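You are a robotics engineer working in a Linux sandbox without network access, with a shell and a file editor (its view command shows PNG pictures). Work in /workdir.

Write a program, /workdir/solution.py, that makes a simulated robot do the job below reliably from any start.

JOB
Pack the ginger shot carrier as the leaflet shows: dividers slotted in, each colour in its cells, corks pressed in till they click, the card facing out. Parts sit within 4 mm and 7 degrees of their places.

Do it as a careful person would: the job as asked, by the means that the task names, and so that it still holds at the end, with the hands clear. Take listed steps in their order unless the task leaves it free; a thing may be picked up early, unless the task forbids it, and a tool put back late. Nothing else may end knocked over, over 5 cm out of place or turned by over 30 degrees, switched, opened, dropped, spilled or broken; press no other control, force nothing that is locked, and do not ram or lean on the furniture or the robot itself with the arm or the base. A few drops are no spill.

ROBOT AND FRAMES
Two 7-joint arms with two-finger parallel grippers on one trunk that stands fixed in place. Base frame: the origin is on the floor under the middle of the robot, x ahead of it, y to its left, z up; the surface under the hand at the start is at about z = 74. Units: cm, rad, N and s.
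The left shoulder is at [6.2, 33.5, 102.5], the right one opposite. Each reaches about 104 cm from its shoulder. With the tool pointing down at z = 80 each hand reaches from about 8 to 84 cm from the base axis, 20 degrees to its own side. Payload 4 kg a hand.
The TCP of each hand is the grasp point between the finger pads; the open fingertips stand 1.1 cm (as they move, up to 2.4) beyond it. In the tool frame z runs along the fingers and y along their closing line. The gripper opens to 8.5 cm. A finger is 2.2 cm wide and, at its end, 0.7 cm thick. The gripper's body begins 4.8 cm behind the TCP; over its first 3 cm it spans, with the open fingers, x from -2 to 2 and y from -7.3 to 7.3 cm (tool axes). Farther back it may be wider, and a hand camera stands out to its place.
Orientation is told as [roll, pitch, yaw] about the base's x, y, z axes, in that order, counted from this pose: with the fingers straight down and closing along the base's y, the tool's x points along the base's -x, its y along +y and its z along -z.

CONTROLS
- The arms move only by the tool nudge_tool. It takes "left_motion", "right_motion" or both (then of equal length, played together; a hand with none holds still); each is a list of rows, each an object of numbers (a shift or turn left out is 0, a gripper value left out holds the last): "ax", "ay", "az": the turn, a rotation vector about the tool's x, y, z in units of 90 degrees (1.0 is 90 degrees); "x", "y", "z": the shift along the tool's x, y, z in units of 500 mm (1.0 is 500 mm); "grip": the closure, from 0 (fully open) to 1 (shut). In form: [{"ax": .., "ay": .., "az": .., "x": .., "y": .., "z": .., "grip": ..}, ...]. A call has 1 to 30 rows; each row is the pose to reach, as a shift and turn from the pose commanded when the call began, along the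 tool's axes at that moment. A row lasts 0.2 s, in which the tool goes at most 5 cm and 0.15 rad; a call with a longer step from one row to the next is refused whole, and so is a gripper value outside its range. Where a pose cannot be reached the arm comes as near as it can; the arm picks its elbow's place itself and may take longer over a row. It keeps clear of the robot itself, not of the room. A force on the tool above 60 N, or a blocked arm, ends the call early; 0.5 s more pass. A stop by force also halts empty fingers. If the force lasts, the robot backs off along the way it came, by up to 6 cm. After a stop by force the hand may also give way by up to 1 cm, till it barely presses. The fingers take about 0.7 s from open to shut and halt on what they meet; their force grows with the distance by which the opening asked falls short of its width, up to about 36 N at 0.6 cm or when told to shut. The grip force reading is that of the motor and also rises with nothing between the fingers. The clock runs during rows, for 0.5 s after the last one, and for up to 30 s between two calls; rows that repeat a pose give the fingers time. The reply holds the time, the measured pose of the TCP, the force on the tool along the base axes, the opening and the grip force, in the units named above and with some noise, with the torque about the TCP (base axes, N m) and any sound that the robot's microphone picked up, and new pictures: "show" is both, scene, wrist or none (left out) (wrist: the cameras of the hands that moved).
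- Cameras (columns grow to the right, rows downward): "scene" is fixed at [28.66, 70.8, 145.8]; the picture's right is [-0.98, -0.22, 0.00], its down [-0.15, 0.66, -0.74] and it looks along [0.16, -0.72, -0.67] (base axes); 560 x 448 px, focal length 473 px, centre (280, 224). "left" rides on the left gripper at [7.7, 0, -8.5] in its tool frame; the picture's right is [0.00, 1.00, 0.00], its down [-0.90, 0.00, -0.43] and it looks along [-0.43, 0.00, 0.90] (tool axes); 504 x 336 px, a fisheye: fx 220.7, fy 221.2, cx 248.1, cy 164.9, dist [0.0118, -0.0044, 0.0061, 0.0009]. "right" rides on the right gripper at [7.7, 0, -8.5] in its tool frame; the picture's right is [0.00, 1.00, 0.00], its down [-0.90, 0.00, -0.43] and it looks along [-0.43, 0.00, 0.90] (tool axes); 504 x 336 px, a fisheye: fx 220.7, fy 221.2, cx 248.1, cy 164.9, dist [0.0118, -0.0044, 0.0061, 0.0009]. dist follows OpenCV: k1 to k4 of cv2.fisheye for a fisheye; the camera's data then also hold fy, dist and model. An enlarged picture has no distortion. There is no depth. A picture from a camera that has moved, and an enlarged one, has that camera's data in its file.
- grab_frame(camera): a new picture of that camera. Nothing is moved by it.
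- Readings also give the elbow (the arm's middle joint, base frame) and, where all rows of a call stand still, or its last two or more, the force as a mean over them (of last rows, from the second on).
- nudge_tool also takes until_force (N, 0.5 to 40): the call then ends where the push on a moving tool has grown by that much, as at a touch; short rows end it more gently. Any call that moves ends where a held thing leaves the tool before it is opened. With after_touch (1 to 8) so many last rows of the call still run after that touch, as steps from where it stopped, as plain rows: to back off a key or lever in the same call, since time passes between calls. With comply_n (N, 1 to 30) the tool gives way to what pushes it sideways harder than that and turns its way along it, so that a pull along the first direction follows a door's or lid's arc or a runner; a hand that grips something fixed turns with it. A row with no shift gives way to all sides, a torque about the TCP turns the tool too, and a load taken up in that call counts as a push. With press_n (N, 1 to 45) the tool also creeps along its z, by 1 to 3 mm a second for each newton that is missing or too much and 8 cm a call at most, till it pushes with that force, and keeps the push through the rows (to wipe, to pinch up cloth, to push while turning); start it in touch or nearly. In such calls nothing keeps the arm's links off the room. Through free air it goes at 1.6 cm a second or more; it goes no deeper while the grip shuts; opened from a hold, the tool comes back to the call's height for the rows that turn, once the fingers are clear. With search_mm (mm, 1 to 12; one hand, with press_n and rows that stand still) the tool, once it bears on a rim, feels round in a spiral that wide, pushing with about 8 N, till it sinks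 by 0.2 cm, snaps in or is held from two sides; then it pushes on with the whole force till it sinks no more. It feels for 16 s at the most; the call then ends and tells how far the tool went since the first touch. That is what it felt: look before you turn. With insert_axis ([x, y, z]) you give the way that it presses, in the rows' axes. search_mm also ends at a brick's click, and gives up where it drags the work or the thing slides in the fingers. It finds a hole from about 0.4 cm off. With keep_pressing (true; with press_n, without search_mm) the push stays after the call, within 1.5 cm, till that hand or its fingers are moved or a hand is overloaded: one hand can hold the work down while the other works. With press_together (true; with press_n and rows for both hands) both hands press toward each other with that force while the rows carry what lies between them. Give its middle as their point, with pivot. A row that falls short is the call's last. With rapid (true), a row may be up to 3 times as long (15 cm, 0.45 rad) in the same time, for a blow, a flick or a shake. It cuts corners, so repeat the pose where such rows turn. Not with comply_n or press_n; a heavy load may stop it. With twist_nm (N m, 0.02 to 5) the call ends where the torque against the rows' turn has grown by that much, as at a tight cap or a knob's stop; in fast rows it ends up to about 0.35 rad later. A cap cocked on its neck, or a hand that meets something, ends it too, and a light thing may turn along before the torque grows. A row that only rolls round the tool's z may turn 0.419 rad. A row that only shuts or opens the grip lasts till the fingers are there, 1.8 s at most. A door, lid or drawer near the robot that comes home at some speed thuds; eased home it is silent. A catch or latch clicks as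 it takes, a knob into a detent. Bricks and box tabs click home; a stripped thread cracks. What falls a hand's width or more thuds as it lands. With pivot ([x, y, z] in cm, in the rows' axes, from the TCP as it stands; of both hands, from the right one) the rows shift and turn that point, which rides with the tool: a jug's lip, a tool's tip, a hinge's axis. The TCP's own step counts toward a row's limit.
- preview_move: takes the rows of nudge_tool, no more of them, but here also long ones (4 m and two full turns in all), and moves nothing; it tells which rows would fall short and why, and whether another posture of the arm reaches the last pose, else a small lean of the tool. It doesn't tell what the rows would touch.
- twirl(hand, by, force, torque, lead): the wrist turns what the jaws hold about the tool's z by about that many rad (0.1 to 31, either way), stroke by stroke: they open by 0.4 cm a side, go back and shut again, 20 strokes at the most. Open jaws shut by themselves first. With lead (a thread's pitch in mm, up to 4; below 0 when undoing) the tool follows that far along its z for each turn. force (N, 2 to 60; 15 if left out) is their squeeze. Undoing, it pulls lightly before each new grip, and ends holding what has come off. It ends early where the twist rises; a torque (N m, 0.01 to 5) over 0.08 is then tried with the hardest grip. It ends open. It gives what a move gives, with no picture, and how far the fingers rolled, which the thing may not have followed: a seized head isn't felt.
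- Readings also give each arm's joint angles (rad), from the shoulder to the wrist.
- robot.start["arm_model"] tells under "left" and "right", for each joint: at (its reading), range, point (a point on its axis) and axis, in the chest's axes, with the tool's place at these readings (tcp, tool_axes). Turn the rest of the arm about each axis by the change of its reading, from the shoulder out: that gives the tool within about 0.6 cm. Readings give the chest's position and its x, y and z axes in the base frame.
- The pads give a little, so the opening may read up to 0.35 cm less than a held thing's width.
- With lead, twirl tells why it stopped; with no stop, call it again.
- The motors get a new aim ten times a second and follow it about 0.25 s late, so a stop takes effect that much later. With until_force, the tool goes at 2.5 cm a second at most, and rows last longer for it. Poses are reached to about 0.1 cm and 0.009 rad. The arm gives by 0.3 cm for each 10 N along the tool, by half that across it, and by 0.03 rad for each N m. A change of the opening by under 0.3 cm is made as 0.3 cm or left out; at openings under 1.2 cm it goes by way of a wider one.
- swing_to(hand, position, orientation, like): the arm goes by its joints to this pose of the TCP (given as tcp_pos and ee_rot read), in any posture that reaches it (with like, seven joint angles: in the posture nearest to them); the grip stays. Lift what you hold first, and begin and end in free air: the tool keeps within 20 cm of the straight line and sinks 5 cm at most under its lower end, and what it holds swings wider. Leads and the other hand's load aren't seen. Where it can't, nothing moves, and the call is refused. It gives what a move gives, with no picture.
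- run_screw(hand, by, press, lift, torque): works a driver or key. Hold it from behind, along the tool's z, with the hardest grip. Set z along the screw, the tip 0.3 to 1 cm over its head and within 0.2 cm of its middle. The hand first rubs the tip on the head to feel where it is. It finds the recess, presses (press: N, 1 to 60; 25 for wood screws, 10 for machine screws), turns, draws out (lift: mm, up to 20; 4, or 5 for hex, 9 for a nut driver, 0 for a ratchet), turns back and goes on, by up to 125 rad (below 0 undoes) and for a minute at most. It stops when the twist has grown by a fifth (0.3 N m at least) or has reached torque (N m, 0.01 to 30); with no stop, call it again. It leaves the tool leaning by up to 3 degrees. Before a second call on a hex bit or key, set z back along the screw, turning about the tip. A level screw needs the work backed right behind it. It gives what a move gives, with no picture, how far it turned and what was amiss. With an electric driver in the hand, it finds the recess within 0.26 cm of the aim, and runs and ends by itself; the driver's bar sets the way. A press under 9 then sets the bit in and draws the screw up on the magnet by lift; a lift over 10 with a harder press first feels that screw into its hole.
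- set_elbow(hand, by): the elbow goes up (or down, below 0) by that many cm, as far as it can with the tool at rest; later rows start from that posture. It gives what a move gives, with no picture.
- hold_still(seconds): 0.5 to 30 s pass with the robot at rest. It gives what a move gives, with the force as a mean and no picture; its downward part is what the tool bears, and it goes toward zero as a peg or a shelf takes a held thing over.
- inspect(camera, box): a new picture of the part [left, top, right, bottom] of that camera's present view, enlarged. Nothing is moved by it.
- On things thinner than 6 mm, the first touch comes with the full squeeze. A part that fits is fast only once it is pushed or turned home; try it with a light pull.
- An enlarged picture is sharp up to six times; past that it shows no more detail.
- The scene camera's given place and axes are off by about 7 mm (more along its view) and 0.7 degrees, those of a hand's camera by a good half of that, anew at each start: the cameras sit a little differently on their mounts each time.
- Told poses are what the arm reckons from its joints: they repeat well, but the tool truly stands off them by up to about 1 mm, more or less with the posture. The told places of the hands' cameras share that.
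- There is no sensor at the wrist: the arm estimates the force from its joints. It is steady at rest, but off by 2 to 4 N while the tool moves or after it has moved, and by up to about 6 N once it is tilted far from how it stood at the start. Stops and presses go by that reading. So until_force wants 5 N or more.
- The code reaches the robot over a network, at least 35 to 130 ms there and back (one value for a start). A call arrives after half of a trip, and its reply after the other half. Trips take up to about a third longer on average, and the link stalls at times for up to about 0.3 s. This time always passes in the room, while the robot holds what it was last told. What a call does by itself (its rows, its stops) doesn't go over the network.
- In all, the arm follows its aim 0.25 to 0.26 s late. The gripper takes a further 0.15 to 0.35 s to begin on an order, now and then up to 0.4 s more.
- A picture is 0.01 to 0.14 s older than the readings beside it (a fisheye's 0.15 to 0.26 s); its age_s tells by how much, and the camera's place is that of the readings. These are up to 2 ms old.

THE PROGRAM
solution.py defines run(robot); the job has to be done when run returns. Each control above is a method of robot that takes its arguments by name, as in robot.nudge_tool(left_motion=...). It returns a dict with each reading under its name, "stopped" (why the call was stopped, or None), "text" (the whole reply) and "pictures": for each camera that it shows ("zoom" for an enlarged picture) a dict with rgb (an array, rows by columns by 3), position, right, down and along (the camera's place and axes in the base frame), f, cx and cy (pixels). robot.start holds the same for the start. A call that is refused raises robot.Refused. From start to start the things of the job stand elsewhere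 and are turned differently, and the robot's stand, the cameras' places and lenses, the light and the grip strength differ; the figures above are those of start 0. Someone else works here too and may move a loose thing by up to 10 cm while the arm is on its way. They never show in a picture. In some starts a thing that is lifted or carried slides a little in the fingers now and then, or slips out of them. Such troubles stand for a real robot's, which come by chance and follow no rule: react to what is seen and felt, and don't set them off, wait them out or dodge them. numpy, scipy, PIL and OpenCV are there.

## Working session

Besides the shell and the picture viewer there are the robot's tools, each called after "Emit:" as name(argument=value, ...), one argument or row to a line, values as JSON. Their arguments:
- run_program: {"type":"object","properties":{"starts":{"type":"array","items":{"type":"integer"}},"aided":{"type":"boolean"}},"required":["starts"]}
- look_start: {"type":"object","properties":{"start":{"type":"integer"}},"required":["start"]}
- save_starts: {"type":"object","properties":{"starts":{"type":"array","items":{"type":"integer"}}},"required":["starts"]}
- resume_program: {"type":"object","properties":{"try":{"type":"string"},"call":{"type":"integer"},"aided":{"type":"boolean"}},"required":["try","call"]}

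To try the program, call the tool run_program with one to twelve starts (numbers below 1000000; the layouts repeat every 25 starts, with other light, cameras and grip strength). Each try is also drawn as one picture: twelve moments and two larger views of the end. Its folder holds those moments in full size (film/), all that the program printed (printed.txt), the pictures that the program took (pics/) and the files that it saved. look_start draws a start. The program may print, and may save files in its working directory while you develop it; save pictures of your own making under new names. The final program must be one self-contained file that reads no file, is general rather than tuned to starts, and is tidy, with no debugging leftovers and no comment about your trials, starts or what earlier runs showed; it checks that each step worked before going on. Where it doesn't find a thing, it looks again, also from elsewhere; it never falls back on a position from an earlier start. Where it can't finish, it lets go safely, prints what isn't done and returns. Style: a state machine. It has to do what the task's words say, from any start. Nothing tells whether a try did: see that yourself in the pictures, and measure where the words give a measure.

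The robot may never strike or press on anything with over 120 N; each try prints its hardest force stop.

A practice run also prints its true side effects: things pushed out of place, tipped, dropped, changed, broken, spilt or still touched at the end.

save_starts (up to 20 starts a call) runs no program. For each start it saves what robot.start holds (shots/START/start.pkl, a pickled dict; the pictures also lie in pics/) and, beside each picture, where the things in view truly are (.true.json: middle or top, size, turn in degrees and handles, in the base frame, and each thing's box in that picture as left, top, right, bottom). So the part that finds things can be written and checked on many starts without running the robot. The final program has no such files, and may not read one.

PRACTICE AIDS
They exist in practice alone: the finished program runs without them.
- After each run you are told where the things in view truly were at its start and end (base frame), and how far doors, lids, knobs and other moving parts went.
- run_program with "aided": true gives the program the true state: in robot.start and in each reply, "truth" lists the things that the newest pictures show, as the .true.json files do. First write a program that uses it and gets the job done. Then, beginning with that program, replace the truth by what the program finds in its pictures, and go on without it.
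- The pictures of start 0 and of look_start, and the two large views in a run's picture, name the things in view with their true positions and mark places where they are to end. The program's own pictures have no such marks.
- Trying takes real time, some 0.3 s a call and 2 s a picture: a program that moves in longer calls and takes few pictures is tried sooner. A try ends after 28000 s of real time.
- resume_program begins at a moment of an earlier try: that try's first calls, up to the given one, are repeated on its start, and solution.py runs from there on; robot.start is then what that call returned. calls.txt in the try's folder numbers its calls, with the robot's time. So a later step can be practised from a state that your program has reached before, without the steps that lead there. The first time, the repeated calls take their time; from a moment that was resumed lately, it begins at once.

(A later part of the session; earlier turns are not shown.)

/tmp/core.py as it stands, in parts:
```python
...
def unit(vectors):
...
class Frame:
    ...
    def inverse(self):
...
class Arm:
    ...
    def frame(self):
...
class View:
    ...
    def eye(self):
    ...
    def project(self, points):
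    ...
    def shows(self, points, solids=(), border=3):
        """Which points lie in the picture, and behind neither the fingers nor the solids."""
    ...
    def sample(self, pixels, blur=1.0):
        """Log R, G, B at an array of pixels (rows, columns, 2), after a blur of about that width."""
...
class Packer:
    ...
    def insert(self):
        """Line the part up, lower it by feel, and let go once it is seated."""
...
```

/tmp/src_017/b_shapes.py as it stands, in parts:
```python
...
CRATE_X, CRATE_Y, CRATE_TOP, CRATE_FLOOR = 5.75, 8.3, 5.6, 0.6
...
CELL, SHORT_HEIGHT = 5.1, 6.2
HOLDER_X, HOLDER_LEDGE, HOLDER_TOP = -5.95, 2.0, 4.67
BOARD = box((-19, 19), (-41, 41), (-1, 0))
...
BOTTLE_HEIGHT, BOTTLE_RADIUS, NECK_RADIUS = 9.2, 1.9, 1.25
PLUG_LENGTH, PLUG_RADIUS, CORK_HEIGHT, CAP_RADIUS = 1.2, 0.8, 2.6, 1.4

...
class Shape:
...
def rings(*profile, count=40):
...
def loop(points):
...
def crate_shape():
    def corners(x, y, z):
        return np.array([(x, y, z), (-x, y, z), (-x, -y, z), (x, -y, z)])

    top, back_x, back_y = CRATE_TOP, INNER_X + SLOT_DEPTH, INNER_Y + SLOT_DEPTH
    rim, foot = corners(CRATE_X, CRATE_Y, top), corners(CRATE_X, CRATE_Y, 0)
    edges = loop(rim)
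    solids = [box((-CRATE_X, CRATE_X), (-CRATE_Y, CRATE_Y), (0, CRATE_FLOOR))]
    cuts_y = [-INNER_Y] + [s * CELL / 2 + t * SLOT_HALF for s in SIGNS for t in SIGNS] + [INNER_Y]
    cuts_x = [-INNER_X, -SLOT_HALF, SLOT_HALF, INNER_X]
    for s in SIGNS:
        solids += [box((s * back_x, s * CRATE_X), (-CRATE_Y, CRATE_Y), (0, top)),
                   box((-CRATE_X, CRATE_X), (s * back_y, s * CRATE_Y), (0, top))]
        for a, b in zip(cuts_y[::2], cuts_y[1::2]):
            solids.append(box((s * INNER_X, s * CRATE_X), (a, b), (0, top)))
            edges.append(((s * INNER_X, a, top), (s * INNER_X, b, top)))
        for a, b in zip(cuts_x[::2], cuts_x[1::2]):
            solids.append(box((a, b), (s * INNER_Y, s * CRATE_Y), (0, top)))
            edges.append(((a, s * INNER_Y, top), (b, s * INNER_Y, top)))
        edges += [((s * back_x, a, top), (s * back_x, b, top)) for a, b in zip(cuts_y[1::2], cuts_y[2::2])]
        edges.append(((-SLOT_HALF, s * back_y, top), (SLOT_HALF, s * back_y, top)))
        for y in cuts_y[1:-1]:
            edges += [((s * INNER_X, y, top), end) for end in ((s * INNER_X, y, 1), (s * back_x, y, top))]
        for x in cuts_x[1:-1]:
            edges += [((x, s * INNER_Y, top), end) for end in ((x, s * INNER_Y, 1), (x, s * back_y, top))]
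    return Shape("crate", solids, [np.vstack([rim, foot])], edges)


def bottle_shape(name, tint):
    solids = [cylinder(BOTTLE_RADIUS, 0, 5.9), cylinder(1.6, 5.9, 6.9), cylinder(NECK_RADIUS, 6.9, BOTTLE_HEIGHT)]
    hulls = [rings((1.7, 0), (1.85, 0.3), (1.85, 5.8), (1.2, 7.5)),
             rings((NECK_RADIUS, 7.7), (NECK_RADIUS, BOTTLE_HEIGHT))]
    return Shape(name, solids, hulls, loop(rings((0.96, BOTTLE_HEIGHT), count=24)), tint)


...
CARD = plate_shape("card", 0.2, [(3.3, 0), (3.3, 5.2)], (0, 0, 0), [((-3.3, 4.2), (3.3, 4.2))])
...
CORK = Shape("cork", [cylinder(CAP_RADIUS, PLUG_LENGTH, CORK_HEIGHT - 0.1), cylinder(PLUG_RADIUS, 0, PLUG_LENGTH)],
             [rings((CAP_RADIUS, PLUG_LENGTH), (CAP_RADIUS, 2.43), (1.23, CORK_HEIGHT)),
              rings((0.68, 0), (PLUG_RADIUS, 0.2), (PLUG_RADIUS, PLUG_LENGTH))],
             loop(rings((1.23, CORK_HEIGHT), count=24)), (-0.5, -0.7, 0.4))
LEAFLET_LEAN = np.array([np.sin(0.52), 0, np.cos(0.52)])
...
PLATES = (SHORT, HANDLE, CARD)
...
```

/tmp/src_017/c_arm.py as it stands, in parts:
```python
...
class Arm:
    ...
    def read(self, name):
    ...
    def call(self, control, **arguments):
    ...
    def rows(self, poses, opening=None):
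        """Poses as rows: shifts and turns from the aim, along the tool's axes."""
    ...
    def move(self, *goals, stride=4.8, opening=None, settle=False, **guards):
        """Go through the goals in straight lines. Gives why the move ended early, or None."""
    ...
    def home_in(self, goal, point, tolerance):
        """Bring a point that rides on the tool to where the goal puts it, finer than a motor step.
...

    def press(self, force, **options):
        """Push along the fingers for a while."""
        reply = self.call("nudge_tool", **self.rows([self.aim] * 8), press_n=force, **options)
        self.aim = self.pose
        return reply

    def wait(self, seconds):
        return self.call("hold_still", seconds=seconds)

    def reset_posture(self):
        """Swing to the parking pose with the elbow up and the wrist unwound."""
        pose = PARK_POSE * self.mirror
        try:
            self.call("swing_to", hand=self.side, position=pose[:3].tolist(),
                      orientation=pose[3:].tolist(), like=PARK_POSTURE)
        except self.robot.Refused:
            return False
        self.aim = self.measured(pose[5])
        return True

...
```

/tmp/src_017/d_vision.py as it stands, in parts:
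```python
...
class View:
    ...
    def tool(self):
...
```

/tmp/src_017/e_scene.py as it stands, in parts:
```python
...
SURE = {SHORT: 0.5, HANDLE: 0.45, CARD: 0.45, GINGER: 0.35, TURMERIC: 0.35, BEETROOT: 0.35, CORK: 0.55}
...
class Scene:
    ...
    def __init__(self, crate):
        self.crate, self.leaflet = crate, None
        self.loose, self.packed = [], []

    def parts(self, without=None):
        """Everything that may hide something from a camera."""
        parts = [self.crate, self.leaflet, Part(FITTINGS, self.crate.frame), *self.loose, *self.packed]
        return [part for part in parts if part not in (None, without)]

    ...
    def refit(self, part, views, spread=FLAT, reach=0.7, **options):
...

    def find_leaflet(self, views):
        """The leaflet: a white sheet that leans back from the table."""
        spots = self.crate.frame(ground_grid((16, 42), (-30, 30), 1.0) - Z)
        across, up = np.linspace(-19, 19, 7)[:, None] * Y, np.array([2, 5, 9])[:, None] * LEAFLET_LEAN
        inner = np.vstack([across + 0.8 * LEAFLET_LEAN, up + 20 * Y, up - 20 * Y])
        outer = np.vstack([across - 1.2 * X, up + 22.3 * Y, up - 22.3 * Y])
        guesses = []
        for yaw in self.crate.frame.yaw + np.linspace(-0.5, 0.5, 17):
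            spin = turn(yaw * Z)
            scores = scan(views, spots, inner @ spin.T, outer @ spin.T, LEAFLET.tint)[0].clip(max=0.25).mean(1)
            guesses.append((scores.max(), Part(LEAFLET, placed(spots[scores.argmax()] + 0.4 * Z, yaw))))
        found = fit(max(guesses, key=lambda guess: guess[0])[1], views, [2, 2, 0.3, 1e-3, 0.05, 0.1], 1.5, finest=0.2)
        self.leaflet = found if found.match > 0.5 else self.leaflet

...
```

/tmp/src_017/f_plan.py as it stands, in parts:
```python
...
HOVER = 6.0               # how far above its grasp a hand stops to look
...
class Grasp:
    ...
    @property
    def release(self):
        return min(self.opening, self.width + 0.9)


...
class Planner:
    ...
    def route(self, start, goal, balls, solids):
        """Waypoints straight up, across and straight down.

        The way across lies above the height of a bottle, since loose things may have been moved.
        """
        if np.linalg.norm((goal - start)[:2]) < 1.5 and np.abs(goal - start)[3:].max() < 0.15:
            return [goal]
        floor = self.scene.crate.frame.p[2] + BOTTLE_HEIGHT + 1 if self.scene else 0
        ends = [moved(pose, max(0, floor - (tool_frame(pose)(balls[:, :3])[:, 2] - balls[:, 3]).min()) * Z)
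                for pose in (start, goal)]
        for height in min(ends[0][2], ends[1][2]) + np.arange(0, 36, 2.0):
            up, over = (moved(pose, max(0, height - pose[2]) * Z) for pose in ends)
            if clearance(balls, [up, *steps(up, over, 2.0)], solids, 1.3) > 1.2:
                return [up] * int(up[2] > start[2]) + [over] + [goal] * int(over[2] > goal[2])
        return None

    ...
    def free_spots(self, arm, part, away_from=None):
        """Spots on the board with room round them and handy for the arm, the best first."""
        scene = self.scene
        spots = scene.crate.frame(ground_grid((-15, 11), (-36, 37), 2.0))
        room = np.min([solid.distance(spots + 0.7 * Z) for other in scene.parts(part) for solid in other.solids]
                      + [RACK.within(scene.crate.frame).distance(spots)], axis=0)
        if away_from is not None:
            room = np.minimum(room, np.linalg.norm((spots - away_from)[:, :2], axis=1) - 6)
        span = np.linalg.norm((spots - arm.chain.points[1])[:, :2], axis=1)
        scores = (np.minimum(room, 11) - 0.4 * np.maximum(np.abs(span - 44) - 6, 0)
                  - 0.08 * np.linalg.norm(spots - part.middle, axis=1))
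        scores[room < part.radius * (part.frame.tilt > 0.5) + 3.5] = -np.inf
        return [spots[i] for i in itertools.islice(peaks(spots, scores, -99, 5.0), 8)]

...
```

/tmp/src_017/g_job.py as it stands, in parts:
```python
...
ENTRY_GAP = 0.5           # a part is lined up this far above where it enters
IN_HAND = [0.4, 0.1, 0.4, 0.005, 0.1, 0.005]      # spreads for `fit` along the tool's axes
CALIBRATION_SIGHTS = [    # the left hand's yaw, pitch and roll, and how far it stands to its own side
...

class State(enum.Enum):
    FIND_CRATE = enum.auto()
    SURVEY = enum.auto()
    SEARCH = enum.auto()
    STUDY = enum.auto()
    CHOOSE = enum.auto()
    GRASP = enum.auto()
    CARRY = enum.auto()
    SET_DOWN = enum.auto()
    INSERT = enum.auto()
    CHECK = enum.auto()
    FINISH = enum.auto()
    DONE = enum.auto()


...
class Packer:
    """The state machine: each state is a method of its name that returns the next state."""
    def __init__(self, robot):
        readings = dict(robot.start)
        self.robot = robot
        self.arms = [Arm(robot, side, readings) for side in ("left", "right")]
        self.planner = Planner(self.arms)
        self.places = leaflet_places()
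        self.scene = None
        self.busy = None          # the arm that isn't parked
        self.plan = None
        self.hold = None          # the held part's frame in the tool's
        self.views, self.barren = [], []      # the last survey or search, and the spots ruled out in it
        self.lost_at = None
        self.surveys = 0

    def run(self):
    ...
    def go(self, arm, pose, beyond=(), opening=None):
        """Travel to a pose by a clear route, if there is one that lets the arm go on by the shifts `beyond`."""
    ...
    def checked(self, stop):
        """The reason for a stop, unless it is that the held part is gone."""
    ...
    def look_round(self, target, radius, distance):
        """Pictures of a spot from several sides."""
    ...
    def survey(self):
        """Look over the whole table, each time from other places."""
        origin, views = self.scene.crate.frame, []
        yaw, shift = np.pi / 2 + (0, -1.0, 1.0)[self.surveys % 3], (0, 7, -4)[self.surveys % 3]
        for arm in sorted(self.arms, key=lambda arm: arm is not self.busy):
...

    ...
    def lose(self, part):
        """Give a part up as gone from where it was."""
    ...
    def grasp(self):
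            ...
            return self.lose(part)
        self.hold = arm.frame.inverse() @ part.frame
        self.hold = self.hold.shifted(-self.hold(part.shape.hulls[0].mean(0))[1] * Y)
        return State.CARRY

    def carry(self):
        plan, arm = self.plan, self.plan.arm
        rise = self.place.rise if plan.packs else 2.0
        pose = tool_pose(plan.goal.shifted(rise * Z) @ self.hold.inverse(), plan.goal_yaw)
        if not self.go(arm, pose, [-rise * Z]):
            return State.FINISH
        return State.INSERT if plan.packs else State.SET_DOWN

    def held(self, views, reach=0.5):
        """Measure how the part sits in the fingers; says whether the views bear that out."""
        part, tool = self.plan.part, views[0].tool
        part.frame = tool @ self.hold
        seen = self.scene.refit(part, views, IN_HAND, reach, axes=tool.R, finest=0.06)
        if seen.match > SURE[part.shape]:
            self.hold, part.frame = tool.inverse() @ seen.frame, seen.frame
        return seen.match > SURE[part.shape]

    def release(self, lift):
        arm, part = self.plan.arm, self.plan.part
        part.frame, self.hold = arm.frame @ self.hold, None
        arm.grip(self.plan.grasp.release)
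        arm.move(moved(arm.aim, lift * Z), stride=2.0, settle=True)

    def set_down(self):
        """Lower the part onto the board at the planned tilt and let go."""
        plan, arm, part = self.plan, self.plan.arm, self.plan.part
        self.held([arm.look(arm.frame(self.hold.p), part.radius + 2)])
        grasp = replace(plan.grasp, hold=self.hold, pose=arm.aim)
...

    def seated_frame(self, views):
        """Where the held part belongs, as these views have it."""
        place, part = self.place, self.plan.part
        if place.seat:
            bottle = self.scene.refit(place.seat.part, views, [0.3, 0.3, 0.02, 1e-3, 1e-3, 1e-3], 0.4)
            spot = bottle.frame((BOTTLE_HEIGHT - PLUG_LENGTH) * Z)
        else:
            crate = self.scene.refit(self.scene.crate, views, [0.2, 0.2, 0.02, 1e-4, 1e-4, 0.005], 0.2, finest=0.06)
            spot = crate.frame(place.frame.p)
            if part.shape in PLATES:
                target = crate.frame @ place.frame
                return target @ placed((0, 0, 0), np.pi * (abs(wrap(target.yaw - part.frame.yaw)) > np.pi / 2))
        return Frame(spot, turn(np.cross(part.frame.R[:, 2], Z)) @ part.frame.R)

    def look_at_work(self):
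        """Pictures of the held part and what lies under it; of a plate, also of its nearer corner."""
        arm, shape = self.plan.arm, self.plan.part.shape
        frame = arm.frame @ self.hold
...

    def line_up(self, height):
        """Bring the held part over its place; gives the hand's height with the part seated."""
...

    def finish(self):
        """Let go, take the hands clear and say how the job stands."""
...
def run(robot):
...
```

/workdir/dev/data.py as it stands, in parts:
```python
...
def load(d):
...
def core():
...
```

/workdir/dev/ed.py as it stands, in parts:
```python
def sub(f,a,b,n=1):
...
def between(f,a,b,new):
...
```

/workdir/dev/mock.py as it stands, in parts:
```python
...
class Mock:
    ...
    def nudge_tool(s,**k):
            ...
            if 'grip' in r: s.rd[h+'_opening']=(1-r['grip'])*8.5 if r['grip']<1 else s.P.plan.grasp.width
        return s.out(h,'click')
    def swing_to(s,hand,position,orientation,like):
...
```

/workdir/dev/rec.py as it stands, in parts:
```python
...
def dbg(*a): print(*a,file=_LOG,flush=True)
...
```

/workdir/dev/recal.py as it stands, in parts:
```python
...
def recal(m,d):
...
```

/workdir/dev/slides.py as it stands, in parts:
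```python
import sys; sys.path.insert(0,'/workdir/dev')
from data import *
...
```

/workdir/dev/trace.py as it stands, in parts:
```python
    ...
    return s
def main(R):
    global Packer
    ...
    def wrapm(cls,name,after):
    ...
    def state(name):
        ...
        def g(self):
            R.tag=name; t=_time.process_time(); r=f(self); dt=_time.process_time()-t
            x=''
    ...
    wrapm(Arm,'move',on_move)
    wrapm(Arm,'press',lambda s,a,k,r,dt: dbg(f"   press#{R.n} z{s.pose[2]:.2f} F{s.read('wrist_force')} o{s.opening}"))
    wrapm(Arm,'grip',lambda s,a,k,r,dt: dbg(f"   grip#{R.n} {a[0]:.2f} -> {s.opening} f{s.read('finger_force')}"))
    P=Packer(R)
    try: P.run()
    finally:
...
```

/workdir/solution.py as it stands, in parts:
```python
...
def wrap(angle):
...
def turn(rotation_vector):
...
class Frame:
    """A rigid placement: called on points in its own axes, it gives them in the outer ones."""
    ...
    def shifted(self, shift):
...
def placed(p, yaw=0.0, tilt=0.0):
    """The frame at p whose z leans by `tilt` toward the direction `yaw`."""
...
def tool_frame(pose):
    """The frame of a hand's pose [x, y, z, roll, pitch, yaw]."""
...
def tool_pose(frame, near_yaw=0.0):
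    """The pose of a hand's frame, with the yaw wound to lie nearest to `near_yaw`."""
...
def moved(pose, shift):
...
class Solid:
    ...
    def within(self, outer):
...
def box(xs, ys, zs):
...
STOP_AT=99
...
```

View /workdir/view/a.png

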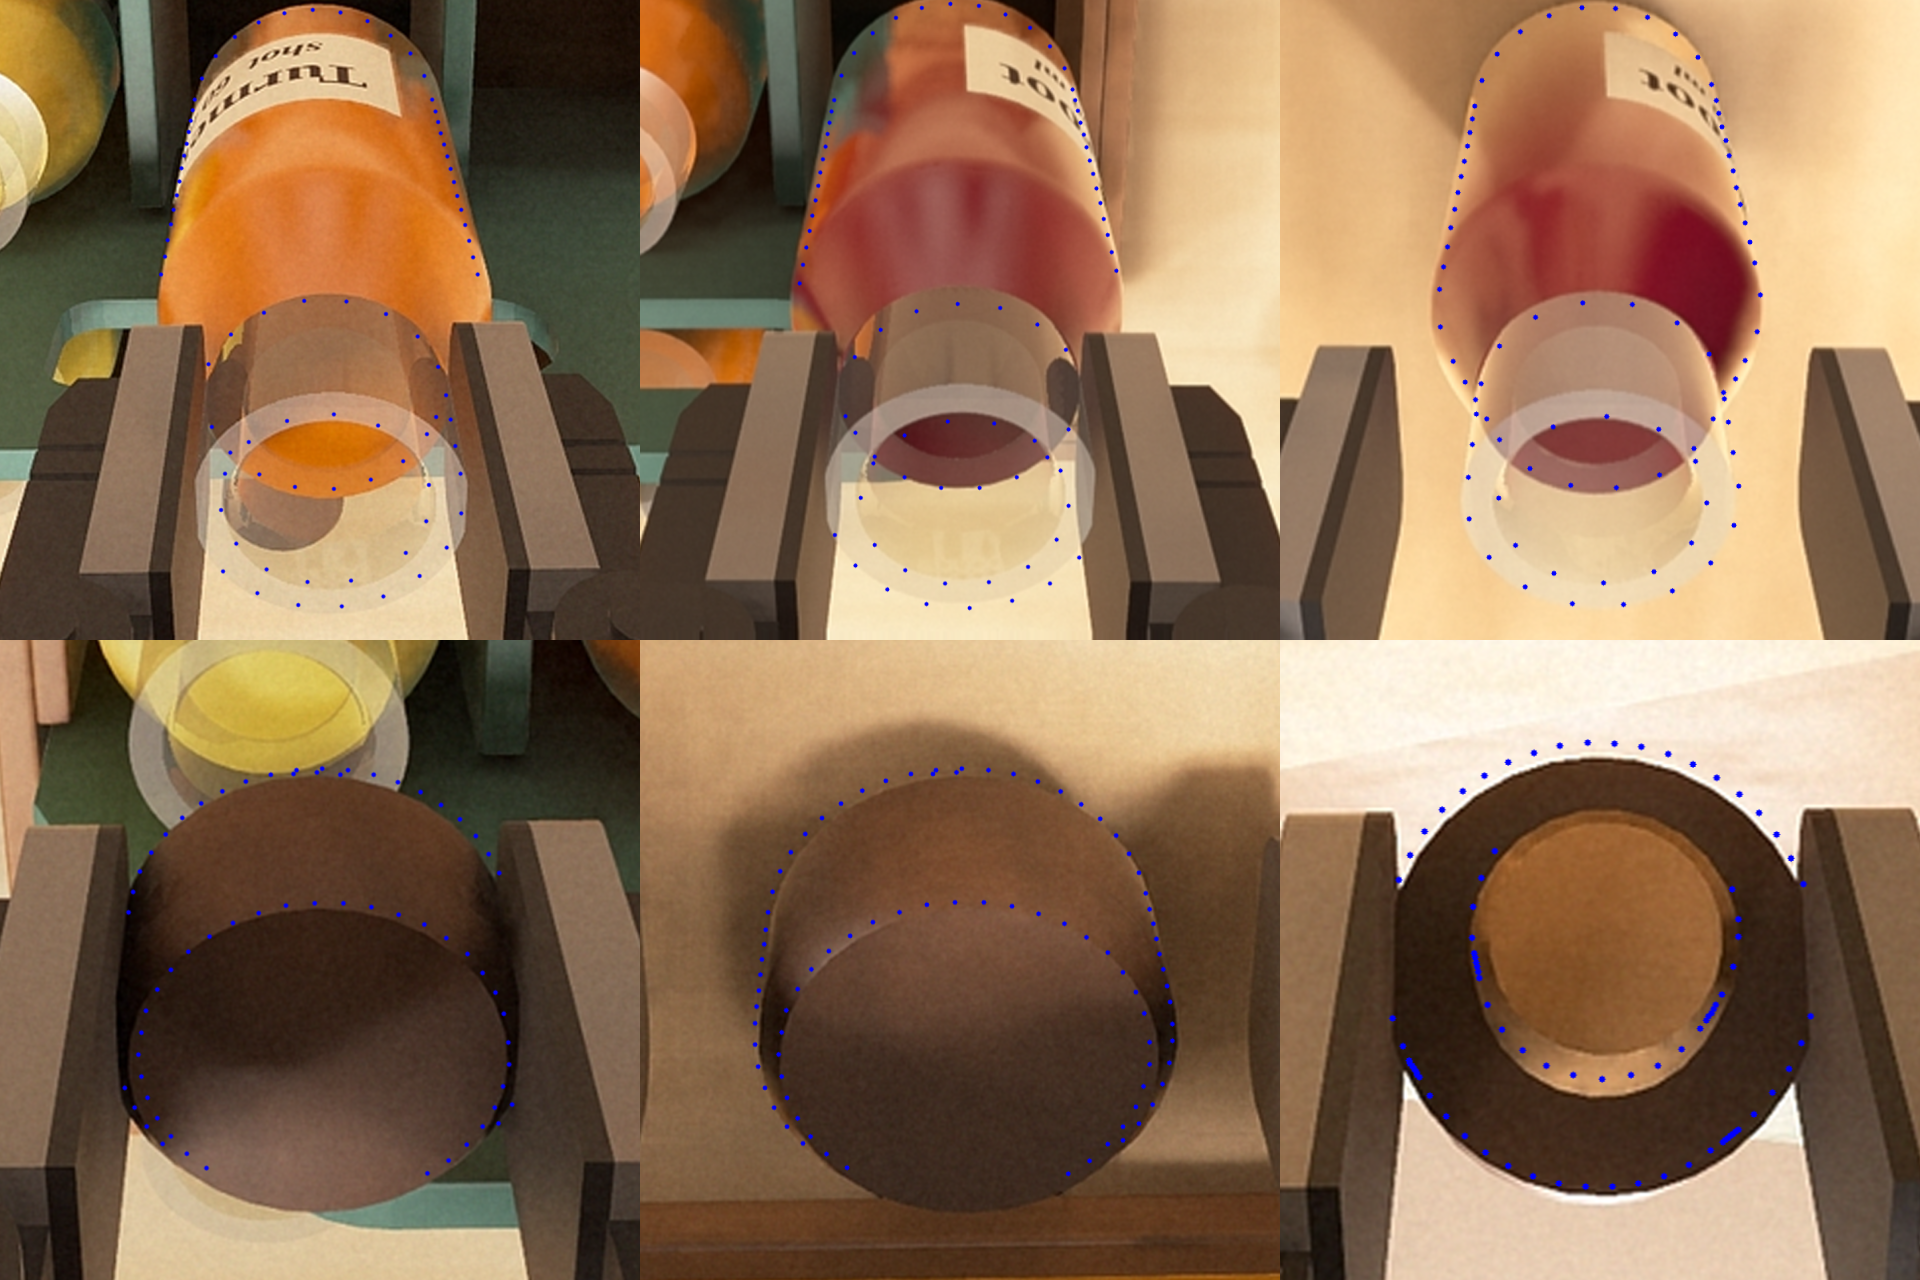

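```bash
cd /workdir; cat > /tmp/q4.py <<'E'
import sys; sys.path.insert(0,'/workdir/dev')
from recal import *
m=core(); V=[]
for d in ('017_start16','017_start24','017_start12'): V+=recal(m,d)[0]
def ringmap(kind,rs,zs,front):
    A=np.zeros((len(zs),len(rs))); n=0
    ang=np.linspace(0,2*np.pi,48,endpoint=False); U=np.c_[np.cos(ang),np.sin(ang),0*ang]
    for v in V:
        t=v.t
        if t is None or v.tag not in('grasp','insert') or (t.shape is m.CORK)!=(kind=='cork') or t.shape in m.PLATES or t.frame.tilt>.01 or np.linalg.norm(t.middle-v.tool.p)>14: continue
        e=t.frame.inverse()(v.eye.p); toward=U@m.unit(e*(1,1,0))
        sel=toward>front
        P=t.frame(rs[None,:,None,None]*U[sel][None,None]+zs[:,None,None,None]*m.Z)
        ok=v.shows(P[len(zs)//2,len(rs)//2]); P=P[:,:,ok]
        if ok.sum()<5: continue
        px=v.project(P); tan=m.unit(v.project(P+.01*np.cross(m.Z,U[sel][ok])@t.frame.R.T)-px); nr=tan[...,::-1]*(1,-1)
        sh=px.shape; a=v.sample((px+1.5*nr).reshape(-1,sh[2],2),1.6); b=v.sample((px-1.5*nr).reshape(-1,sh[2],2),1.6)
        g=np.linalg.norm(a-b,axis=2); A+=(g/(g+.1)).mean(1).reshape(sh[:2]); n+=1
    return A/n,n
from scipy import ndimage
def rep(name,kind,r,z,front=-2):
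    rs=np.arange(r[0],r[1],.01); zs=np.arange(z[0],z[1],.02); A,n=ringmap(kind,rs,zs,front)
    pk=np.argwhere(A==ndimage.maximum_filter(A,9)); pk=sorted(pk,key=lambda p:-A[tuple(p)])[:3]
    print(name,n,[(round(rs[j],2),round(zs[i],2),round(A[i,j],2)) for i,j in pk])
rep('rim out','b',(1.1,1.4),(8.9,9.5)); rep('rim in','b',(.8,1.1),(8.9,9.5)); rep('neck base','b',(1.1,1.4),(7.2,8.1)); rep('neck base in','b',(.75,1.1),(7.2,8.1))
rep('shoulder','b',(1.7,2.1),(5.2,6.6),-.4); rep('foot','b',(1.6,2.1),(-.3,.6),-.1)
rep('cork top','cork',(1.1,1.45),(2.3,2.9)); rep('cork under','cork',(1.2,1.55),(.9,1.6),-.1)
E
python3 /tmp/q4.py | sed 's/np.float64//g'
```

```text
rim out 57 [((1.26), (9.22), (0.46)), ((1.1), (9.46), (0.4)), ((1.1), (8.96), (0.37))]
rim in 57 [((0.94), (9.2), (0.5)), ((1.09), (9.46), (0.42)), ((1.1), (8.96), (0.38))]
neck base 57 [((1.24), (7.52), (0.61)), ((1.1), (7.2), (0.49))]
neck base in 57 [((1.1), (7.2), (0.49)), ((1.03), (7.84), (0.45)), ((0.86), (7.52), (0.42))]
shoulder 57 [((1.88), (5.86), (0.61))]
foot 57 [((1.9), (0.2), (0.72)), ((1.6), (0.58), (0.45))]
cork top 46 [((1.27), (2.62), (0.63))]
cork under 46 [((1.38), (1.18), (0.68))]
```

```bash
cd /workdir/dev; python3 - <<'E'
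from ed import *
# shapes
between('b_shapes.py','    hulls = [rings((1.7, 0)','\n\nGREEN','''    hulls = [rings((1.72, 0), (BOTTLE_RADIUS, 0.2), (BOTTLE_RADIUS, 5.85), (NECK_RADIUS, 7.5)),
             rings((NECK_RADIUS, 7.5), (NECK_RADIUS, BOTTLE_HEIGHT))]
    return Shape(name, solids, hulls, loop(rings((0.94, BOTTLE_HEIGHT), count=24)), tint)
''')
sub('b_shapes.py','(CAP_RADIUS, 2.43), (1.23, CORK_HEIGHT))','(CAP_RADIUS, 2.47), (1.27, CORK_HEIGHT))')
sub('b_shapes.py','loop(rings((1.23, CORK_HEIGHT)','loop(rings((1.27, CORK_HEIGHT)')
sub('b_shapes.py','1.2, 0.8, 2.6, 1.4','1.2, 0.8, 2.6, 1.39')
sub('b_shapes.py','''    solids = [box((-CRATE_X, CRATE_X), (-CRATE_Y, CRATE_Y), (0, CRATE_FLOOR))]
''','''    solids = [box((-CRATE_X, CRATE_X), (-CRATE_Y, CRATE_Y), (0, CRATE_FLOOR)),
              box((HOLDER_FRONT, -CRATE_X), (-HOLDER_Y, HOLDER_Y), (HOLDER_LEDGE - 0.4, HOLDER_LEDGE))]
''')
sub('b_shapes.py','''                   box((-CRATE_X, CRATE_X), (s * back_y, s * CRATE_Y), (0, top))]
''','''                   box((-CRATE_X, CRATE_X), (s * back_y, s * CRATE_Y), (0, top)),
                   box((HOLDER_FRONT, -CRATE_X), (s * (HOLDER_Y - 0.4), s * HOLDER_Y), (HOLDER_LEDGE, HOLDER_TOP))]
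''')
sub('b_shapes.py','HOLDER_X, HOLDER_LEDGE, HOLDER_TOP = -5.95, 2.0, 4.67','HOLDER_X, HOLDER_FRONT, HOLDER_Y, HOLDER_LEDGE, HOLDER_TOP = -5.93, -6.35, 3.85, 2.0, 4.67')
# scene
sub('e_scene.py','''        self.crate, self.leaflet = crate, None
''','''        self.origin = crate.frame      # of the board, in whose middle the crate stands at first
        self.crate, self.leaflet = crate, None
''')
s=open('src/e_scene.py').read().replace('self.crate.frame','self.origin'); open('src/e_scene.py','w').write(s)
sub('e_scene.py','''    def find_leaflet(self''','''    def move_crate(self, frame):
        """Follow the crate, and all that is in it, to where it has been pushed."""
        change = placed(np.r_[frame.p[:2], self.origin.p[2]], frame.yaw) @ self.crate.frame.inverse()
        for part in [self.crate, *self.packed]:
            part.frame = change @ part.frame

    def find_leaflet(self''')
sub('f_plan.py','floor = self.scene.crate.frame.p[2]','floor = self.scene.origin.p[2]')
sub('f_plan.py','spots = scene.crate.frame(ground_grid','spots = scene.origin(ground_grid')
sub('f_plan.py','RACK.within(scene.crate.frame)','RACK.within(scene.origin)')
sub('g_job.py','origin, views = self.scene.crate.frame, []','origin, views = self.scene.origin, []')
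between('c_arm.py','    def press(self','    def wait(','''    def press_down(self, force):
        """Push straight down for a while; gives what was heard and felt."""
        down = tool_frame(self.aim).R.T @ -Z
        reply = self.call("nudge_tool", **self.rows([self.aim] * 8), press_n=force, insert_axis=down.tolist())
        self.aim = self.pose
        return reply["text"]

''')
between('c_arm.py','    def wait(','    def reset_posture','')
# job
sub('g_job.py','IN_HAND = [0.4, 0.1, 0.4, 0.005, 0.1, 0.005]      # spreads for `fit` along the tool\'s axes',
 'IN_HAND = [0.1, 0.04, 0.4, 0.003, 0.04, 0.003]    # spreads for `fit`: a part slides down along the pads and swings\nENTRY_OFFSETS = [(0, 0), (0, 0), (0, 0.08), (0, -0.08), (0.07, 0), (-0.07, 0), (0, 0.16), (0, -0.16)]   # across, along')
sub('g_job.py','    CHECK = enum.auto()\n','    PUT_BACK = enum.auto()\n    CHECK = enum.auto()\n')
sub('g_job.py','''        self.hold = None          # the held part's frame in the tool's
''','''        self.hold = None          # the held part's frame in the tool's
        self.taken_at = None      # the hand's pose when it took that part
''')
between('g_job.py','        self.hold = arm.frame.inverse() @ part.frame\n','    def release(self','''        hold = arm.frame.inverse() @ part.frame
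        self.hold = grasp.hold = hold.shifted(-hold(part.shape.hulls[0].mean(0))[1] * Y)
        self.taken_at = arm.pose
        return State.CARRY

    def carry(self):
        plan, arm = self.plan, self.plan.arm
        rise = self.place.rise if plan.packs else 2.0
        pose = tool_pose(plan.goal.shifted(rise * Z) @ self.hold.inverse(), plan.goal_yaw)
        if not self.go(arm, pose, [-rise * Z]):
            return State.PUT_BACK
        return State.INSERT if plan.packs else State.SET_DOWN

    def measure_hold(self, views):
        """See how the part sits in the fingers, starting from where it last clearly slid to."""
        part, grasp, tool = self.plan.part, self.plan.grasp, views[0].tool
        pads = placed(tool(1.5 * Z), tool.yaw)
        for _ in range(3):
            part.frame = tool @ grasp.hold
            seen = self.scene.refit(part, views, IN_HAND, 0.7, about=pads, finest=0.06)
            if seen.match < SURE[part.shape]:
                break
            self.hold = tool.inverse() @ seen.frame
            if apart(part.shape, self.hold, grasp.hold) < 0.35:
                break
            grasp.hold = self.hold
        part.frame = tool @ self.hold

''')
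sub('g_job.py','self.held([arm.look(arm.frame(self.hold.p), part.radius + 2)])','self.measure_hold([arm.look(arm.frame(self.hold.p), part.radius + 2)])')
between('g_job.py','    def seated_frame(self','    def look_at_work','''    def seated_frame(self, views):
        """Where the held part belongs, as these views have it."""
        scene, place, part = self.scene, self.place, self.plan.part
        if place.seat:
            bottle = scene.refit(place.seat.part, views, [0.2, 0.2, 0.02, 1e-3, 1e-3, 1e-3], 0.5, finest=0.06)
            spot = bottle.frame((BOTTLE_HEIGHT - PLUG_LENGTH) * Z)
        else:
            crate = scene.refit(scene.crate, views, [0.2, 0.2, 0.04, 1e-4, 1e-4, 0.01], 0.5, finest=0.06)
            if crate.match > 0.45:
                scene.move_crate(crate.frame)
            target = scene.crate.frame @ place.frame
            if part.shape in PLATES:
                return target @ placed((0, 0, 0), np.pi * (abs(wrap(target.yaw - part.frame.yaw)) > np.pi / 2))
            spot = target.p
        return Frame(spot, turn(np.cross(part.frame.R[:, 2], Z)) @ part.frame.R)

''')
between('g_job.py','    def line_up(self','    def finish(self','''    def line_up(self, height, offset):
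        """Bring the held part over its place, or that far beside it; gives the hand's height with it seated."""
        arm = self.plan.arm
        tolerance = 0.025 if self.place.shape in PLATES else 0.06
        for look in range(3):
            views = self.look_at_work()
            self.measure_hold(views)
            seated = tool_pose(self.seated_frame(views) @ Frame((*offset, 0)) @ self.hold.inverse(), arm.aim[5])
            goal = moved(seated, height * Z)
            error = tool_frame(goal)(self.hold.p) - arm.frame(self.hold.p)
            if look and np.abs(error[:2]).max() < 1.6 * tolerance and abs(goal[5] - arm.pose[5]) < tolerance / 6:
                break
            self.checked(arm.home_in(goal, self.hold.p, tolerance))
        return seated[2]

    def insert(self):
        """Line the part up, lower it by feel, and let go once it is seated."""
        arm, place = self.plan.arm, self.place
        for offset in ENTRY_OFFSETS:
            seated = self.line_up(place.depth + (1.5 if place.seat else ENTRY_GAP), offset)
            above = arm.pose
            if self.push_home(seated):
                self.release(HOVER)
                return State.CHECK
            self.checked(arm.move(moved(above, 0.5 * Z), stride=1.0, settle=True))
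        return State.PUT_BACK

    def sink_to(self, height, force, stride=0.5):
        """Lower the hand to a height; says whether it got there without a push of that force."""
        arm = self.plan.arm
        return not self.checked(arm.move(np.r_[arm.pose[:2], height, arm.pose[3:]], stride=stride, until_force=force))

    def push_home(self, height):
        """Lower the lined-up part till the hand is at that height; says whether it is then seated."""
        arm, place = self.plan.arm, self.place
        if place.shape is CORK:
            self.sink_to(height + 0.9, 8)
            return any(sound in heard for heard in map(arm.press_down, (28, 38)) for sound in ("snap", "click"))
        if place.shape in PLATES:
            entry = height + (place.depth if place.shape is CARD else CRATE_TOP - CRATE_FLOOR)
            if not self.sink_to(entry - 0.9, 6, 0.15):
                return False
            before = self.hold
            self.measure_hold(self.look_at_work())
            if apart(place.shape, before, self.hold) > 0.5:
                return False
            if place.shape is CARD:
                return True
        if not self.sink_to(height + 0.6, 10):
            return False
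        self.sink_to(height - 0.3, 6, 0.15)
        return True

    def put_back(self):
        """Return a part that can't be packed to where it was taken from."""
        arm, part = self.plan.arm, self.plan.part
        if self.go(arm, moved(self.taken_at, 3 * Z)):
            self.checked(arm.home_in(np.r_[moved(self.taken_at, 2 * Z)[:5], arm.aim[5]], self.hold.p, 0.03))
        self.sink_to(self.taken_at[2], 6, 0.3)
        self.release(HOVER)
        return self.lose(part)

    def check(self):
        """See that the part sits in its place: from above and, if in doubt, from other sides."""
        scene, place, part = self.scene, self.place, self.plan.part
        nominal = scene.crate.frame @ place.frame
        part.frame = Frame(np.r_[part.frame.p[:2], nominal.p[2]], nominal.R)
        views = [self.plan.arm.look(part.middle, part.radius + 1.5)]
        for doubt in (False, True):
            if doubt:
                views = self.look_round(part.middle, part.radius + 3, 24)
            seen = scene.refit(part, views, [0.15, 0.15, 0.1 + 0.4 * doubt, 0.02, 0.02, 0.02], 0.5)
            if seen.match > SURE[part.shape] and in_place(seen, nominal):
                part.frame = Frame(np.r_[seen.frame.p[:2], nominal.p[2]], nominal.R)
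                scene.loose.remove(part)
                scene.packed.append(part)
                place.part = part
                return State.CHOOSE
        return self.lose(part)

''')
sub('g_job.py','''class State(enum''','''def apart(shape, one, other):
    """How far any point of a shape lies between two of its frames."""
    return np.linalg.norm(one(shape.hulls[0]) - other(shape.hulls[0]), axis=1).max()


def in_place(part, nominal):
    middle = part.shape.hulls[0].mean(0)
    return np.linalg.norm(part.frame(middle) - nominal(middle)) < 0.4 and part.frame.tilt < 0.1


class State(enum''')
# trace
sub('/workdir/dev/trace.py',"wrapm(Arm,'press',lambda s,a,k,r,dt: dbg(f\"   press#{R.n} z{s.pose[2]:.2f}","wrapm(Arm,'press_down',lambda s,a,k,r,dt: dbg(f\"   press#{R.n} at{s.pose[:3]}")
sub('/workdir/dev/trace.py',"            R.tag=name; t=","            if name=='choose': _snap(self,R)\n            R.tag=name; t=")
sub('/workdir/dev/trace.py',"    P=Packer(R)\n    try: P.run()","""    if RESUME:
        P=_unsnap(RESUME,R); R.n=P._n; P.find_crate=lambda:State.CHOOSE
    else: P=Packer(R)
    try: P.run()""")
sub('/workdir/dev/trace.py',"def main(R):","""def _snap(P,R):
    import io,os
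    class K(_pickle.Pickler):
        def persistent_id(s,o):
            if o is R: return ('robot',)
            if isinstance(o,Shape): return ('shape',o.name)
            if isinstance(o,type) and globals().get(o.__name__) is o: return ('cls',o.__name__)
            if isinstance(o,View): return ('none',)
            if isinstance(o,np.ndarray) and o.size>50000: return ('none',)
    f=P.__dict__.pop('find_crate',None); P._n=R.n
    with open(f'snap{R.n}.pkl','wb') as o: K(o).dump(P)
def _unsnap(b,R):
    import io,base64
    class U(_pickle.Unpickler):
        def persistent_load(s,p):
            if p[0]=='robot': return R
            if p[0]=='shape': return [v for v in globals().values() if isinstance(v,Shape) and v.name==p[1]][0]
            if p[0]=='cls': return globals()[p[1]]
    return U(io.BytesIO(base64.b64decode(b))).load()
def main(R):""")
E
cat > build.sh <<'E'
#!/bin/bash
# [STOP_AT=n] [RESUME=runs/x/snapN.pkl] build.sh [extra dev file]  -> dev build with tracing
cd /workdir && cat dev/src/*.py dev/rec.py > solution.py && echo "STOP_AT=${STOP_AT:-99}" >> solution.py && echo "RESUME='$([ -n "$RESUME" ] && base64 -w0 $RESUME)'" >> solution.py && cat dev/trace.py "$@" >> solution.py && python3 -c "import ast;ast.parse(open('solution.py').read())" && wc -l solution.py
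E
cd /workdir; python3 /tmp/q2.py "[.1,.04,.4,.003,.04,.003]" gi,tu,be,co 017_start24 | awk 'NR%2==1 || /start/'; python3 dev/tab.py | grep -o "labe([^)]*)" | sed 's/.*|//' | sort | uniq -c; dev/build.sh; python3 -m pyflakes solution.py 2>/dev/null | head
```

```text
017_start24 {'left': array([-0.002,  0.038, -0.088]), 'right': array([ 0.016,  0.048, -0.017])}
  ging#248 m0.71 err  0.00  0.03  0.06  moved -0.06  0.04 -0.22 rot -0.1  0.4 -0.0
  ging#266 m0.56 err -0.14 -0.05  0.41  moved -0.06  0.03  0.02 rot  0.2  1.8 -0.0
  turm#283 m0.57 err -0.01  0.11  0.05  moved -0.06 -0.04  0.05 rot -0.7  0.4  0.0
  turm#300 m0.62 err -0.07  0.05  0.04  moved -0.05  0.02  0.05 rot -0.3  0.0  0.0
  beet#323 m0.67 err  0.01  0.02  0.05  moved -0.06  0.01  0.07 rot -0.3 -0.1 -0.0
  beet#342 m0.57 err -0.03 -0.00  0.13  moved -0.07  0.02  0.10 rot -0.5 -0.3 -0.0
  cork#359 m0.56 err  0.04  0.11 -0.07  moved -0.10  0.07 -0.09 rot -0.1  1.3  0.0
  cork#376 m0.69 err -0.01 -0.00 -0.03  moved  0.01  0.05 -0.01 rot  0.1  1.4 -0.0
  cork#394 m0.79 err -0.03  0.04  0.01  moved -0.02  0.05  0.04 rot -0.0  1.6  0.0
  cork#414 m0.69 err -0.05  0.06  0.02  moved  0.00  0.06  0.09 rot -0.0  1.9 -0.0
  cork#434 m0.75 err -0.03  0.11 -0.02  moved  0.03  0.05 -0.02 rot -0.0  2.0  0.0
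  cork#453 m0.68 err  0.08  0.10  0.01  moved -0.05  0.04  0.02 rot  0.0  1.4  0.0
     27 -90)
1726 solution.py
```

```bash
cd /workdir; sed -i 's/(1.27, CORK_HEIGHT)/(1.255, CORK_HEIGHT)/g' dev/src/b_shapes.py; sed -i "s/return s.out(h,'click')/return s.out(h,'snap')/" dev/mock.py; dev/build.sh; (timeout 1500 python3 dev/mock.py 0 2 3 4 5 6 7 8 9 10 11 12 13 14 15 16 17 18 19 20 21 22 23 24 1 > /tmp/mock.txt 2>&1 &) ; sleep 1
```

```text
1726 solution.py
```

Emit:
run_program(
  starts=[12,20],
  aided=true,
)

```text
start 12: the program ran to its end; ended at 629 s after 433 calls; force stops 0; side effects: none; picture: runs/018_start12/film.png
truly, at the start (base frame, cm): short divider middle [53.0, 29.0, 78.1], turned -90.0 degrees; short divider middle [53.0, 15.0, 78.1], turned -90.0 degrees; handle divider middle [62.0, 22.0, 81.2], turned -90.0 degrees; ginger shot bottle middle [56.2, -27.6, 79.6], turned 6.0 degrees; ginger shot bottle middle [48.9, 20.0, 79.6], turned -156.0 degrees; turmeric shot bottle middle [49.5, -29.9, 79.6], turned -105.0 degrees; turmeric shot bottle middle [30.8, -17.2, 79.6], turned 128.0 degrees; beetroot shot bottle middle [46.0, 26.2, 79.6], turned -15.0 degrees; beetroot shot bottle middle [41.7, -32.1, 79.6], turned 171.0 degrees; label card middle [62.5, -4.0, 77.6], turned -90.0 degrees; cork stopper middle [35.5, -8.1, 76.3], turned -60.0 degrees; cork stopper middle [37.2, -17.0, 76.3], turned -157.0 degrees; cork stopper middle [30.4, -23.6, 76.3], turned 0.0 degrees; cork stopper middle [33.9, -36.8, 76.3], turned 117.0 degrees; cork stopper middle [66.2, -34.6, 76.3], turned 128.0 degrees; cork stopper middle [48.8, -44.0, 76.3], turned -114.0 degrees
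truly, at the end (base frame, cm): short divider middle [48.0, -1.4, 78.7], turned 180.0 degrees; short divider middle [48.0, -6.5, 78.7], turned 0.0 degrees; handle divider middle [48.1, -4.0, 81.8], turned -90.0 degrees; ginger shot bottle middle [45.6, 1.1, 80.2], turned 96.0 degrees; ginger shot bottle middle [50.6, 1.2, 80.2], turned 115.0 degrees; turmeric shot bottle middle [45.5, -3.9, 80.2], turned 75.0 degrees; turmeric shot bottle middle [50.5, -3.8, 80.2], turned -52.0 degrees; beetroot shot bottle middle [45.6, -9.0, 80.2], turned -106.0 degrees; beetroot shot bottle middle [50.5, -9.0, 80.2], turned -9.0 degrees; label card middle [41.9, -3.9, 81.2], turned -90.0 degrees; cork stopper middle [50.6, 1.2, 84.9], turned -129.0 degrees; cork stopper middle [45.6, 1.1, 84.9], turned 25.0 degrees; cork stopper middle [50.5, -3.8, 84.9], turned -180.0 degrees; cork stopper middle [50.5, -9.0, 84.9], turned -63.0 degrees; cork stopper middle [45.5, -3.9, 84.9], turned -52.0 degrees; cork stopper middle [45.6, -9.0, 84.9], turned 66.0 degrees
The carrier is packed.

start 20: the program ran to its end; ended at 452 s after 321 calls; force stops 0; side effects: none; picture: runs/018_start20/film.png
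truly, at the start (base frame, cm): short divider middle [48.0, 34.0, 78.1], turned -90.0 degrees; short divider middle [48.0, 20.0, 78.1], turned -90.0 degrees; handle divider middle [57.0, 27.0, 81.2], turned -90.0 degrees; ginger shot bottle middle [31.5, 4.4, 79.6], turned 24.0 degrees; ginger shot bottle middle [29.0, 22.1, 79.6], turned 124.0 degrees; turmeric shot bottle middle [38.0, -24.4, 79.6], turned -97.0 degrees; turmeric shot bottle middle [25.9, -24.6, 79.6], turned 105.0 degrees; beetroot shot bottle middle [52.1, 40.0, 79.6], turned 111.0 degrees; beetroot shot bottle middle [68.4, -32.6, 75.9], turned 92.0 degrees; label card middle [57.5, 1.0, 77.6], turned -90.0 degrees; cork stopper middle [51.8, -22.3, 76.3], turned -103.0 degrees; cork stopper middle [46.2, -19.3, 76.3], turned 175.0 degrees; cork stopper middle [33.3, -13.5, 76.3], turned -4.0 degrees; cork stopper middle [44.9, -33.2, 76.3], turned 13.0 degrees; cork stopper middle [35.2, -31.4, 76.3], turned 64.0 degrees; cork stopper middle [54.1, -41.3, 75.3], turned 7.0 degrees
truly, at the end (base frame, cm): short divider middle [43.0, 3.6, 78.7], turned -180.0 degrees; short divider middle [43.0, -1.5, 78.7], turned 0.0 degrees; handle divider middle [43.0, 1.0, 81.8], turned -90.0 degrees; ginger shot bottle middle [45.5, 6.0, 80.2], turned 114.0 degrees; ginger shot bottle middle [40.6, 6.2, 80.2], turned -57.0 degrees; turmeric shot bottle middle [45.3, 0.9, 80.2], turned 173.0 degrees; turmeric shot bottle middle [40.5, 1.0, 80.2], turned -75.0 degrees; beetroot shot bottle middle [45.5, -3.9, 80.2], turned -159.0 degrees; beetroot shot bottle middle [68.4, -32.6, 75.9], turned 92.0 degrees; label card middle [57.5, 1.0, 77.6], turned -90.0 degrees; cork stopper middle [51.8, -22.3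, 76.3], turned -103.0 degrees; cork stopper middle [46.2, -19.3, 76.3], turned 175.0 degrees; cork stopper middle [33.3, -13.5, 76.3], turned -4.0 degrees; cork stopper middle [44.9, -33.2, 76.3], turned 13.0 degrees; cork stopper middle [35.2, -31.4, 76.3], turned 64.0 degrees; cork stopper middle [54.1, -41.3, 75.3], turned 7.0 degrees
The turmeric bottle slipped out of the fingers.
Not packed: beetroot bottle, cork, cork, cork, cork, cork, cork, card
```

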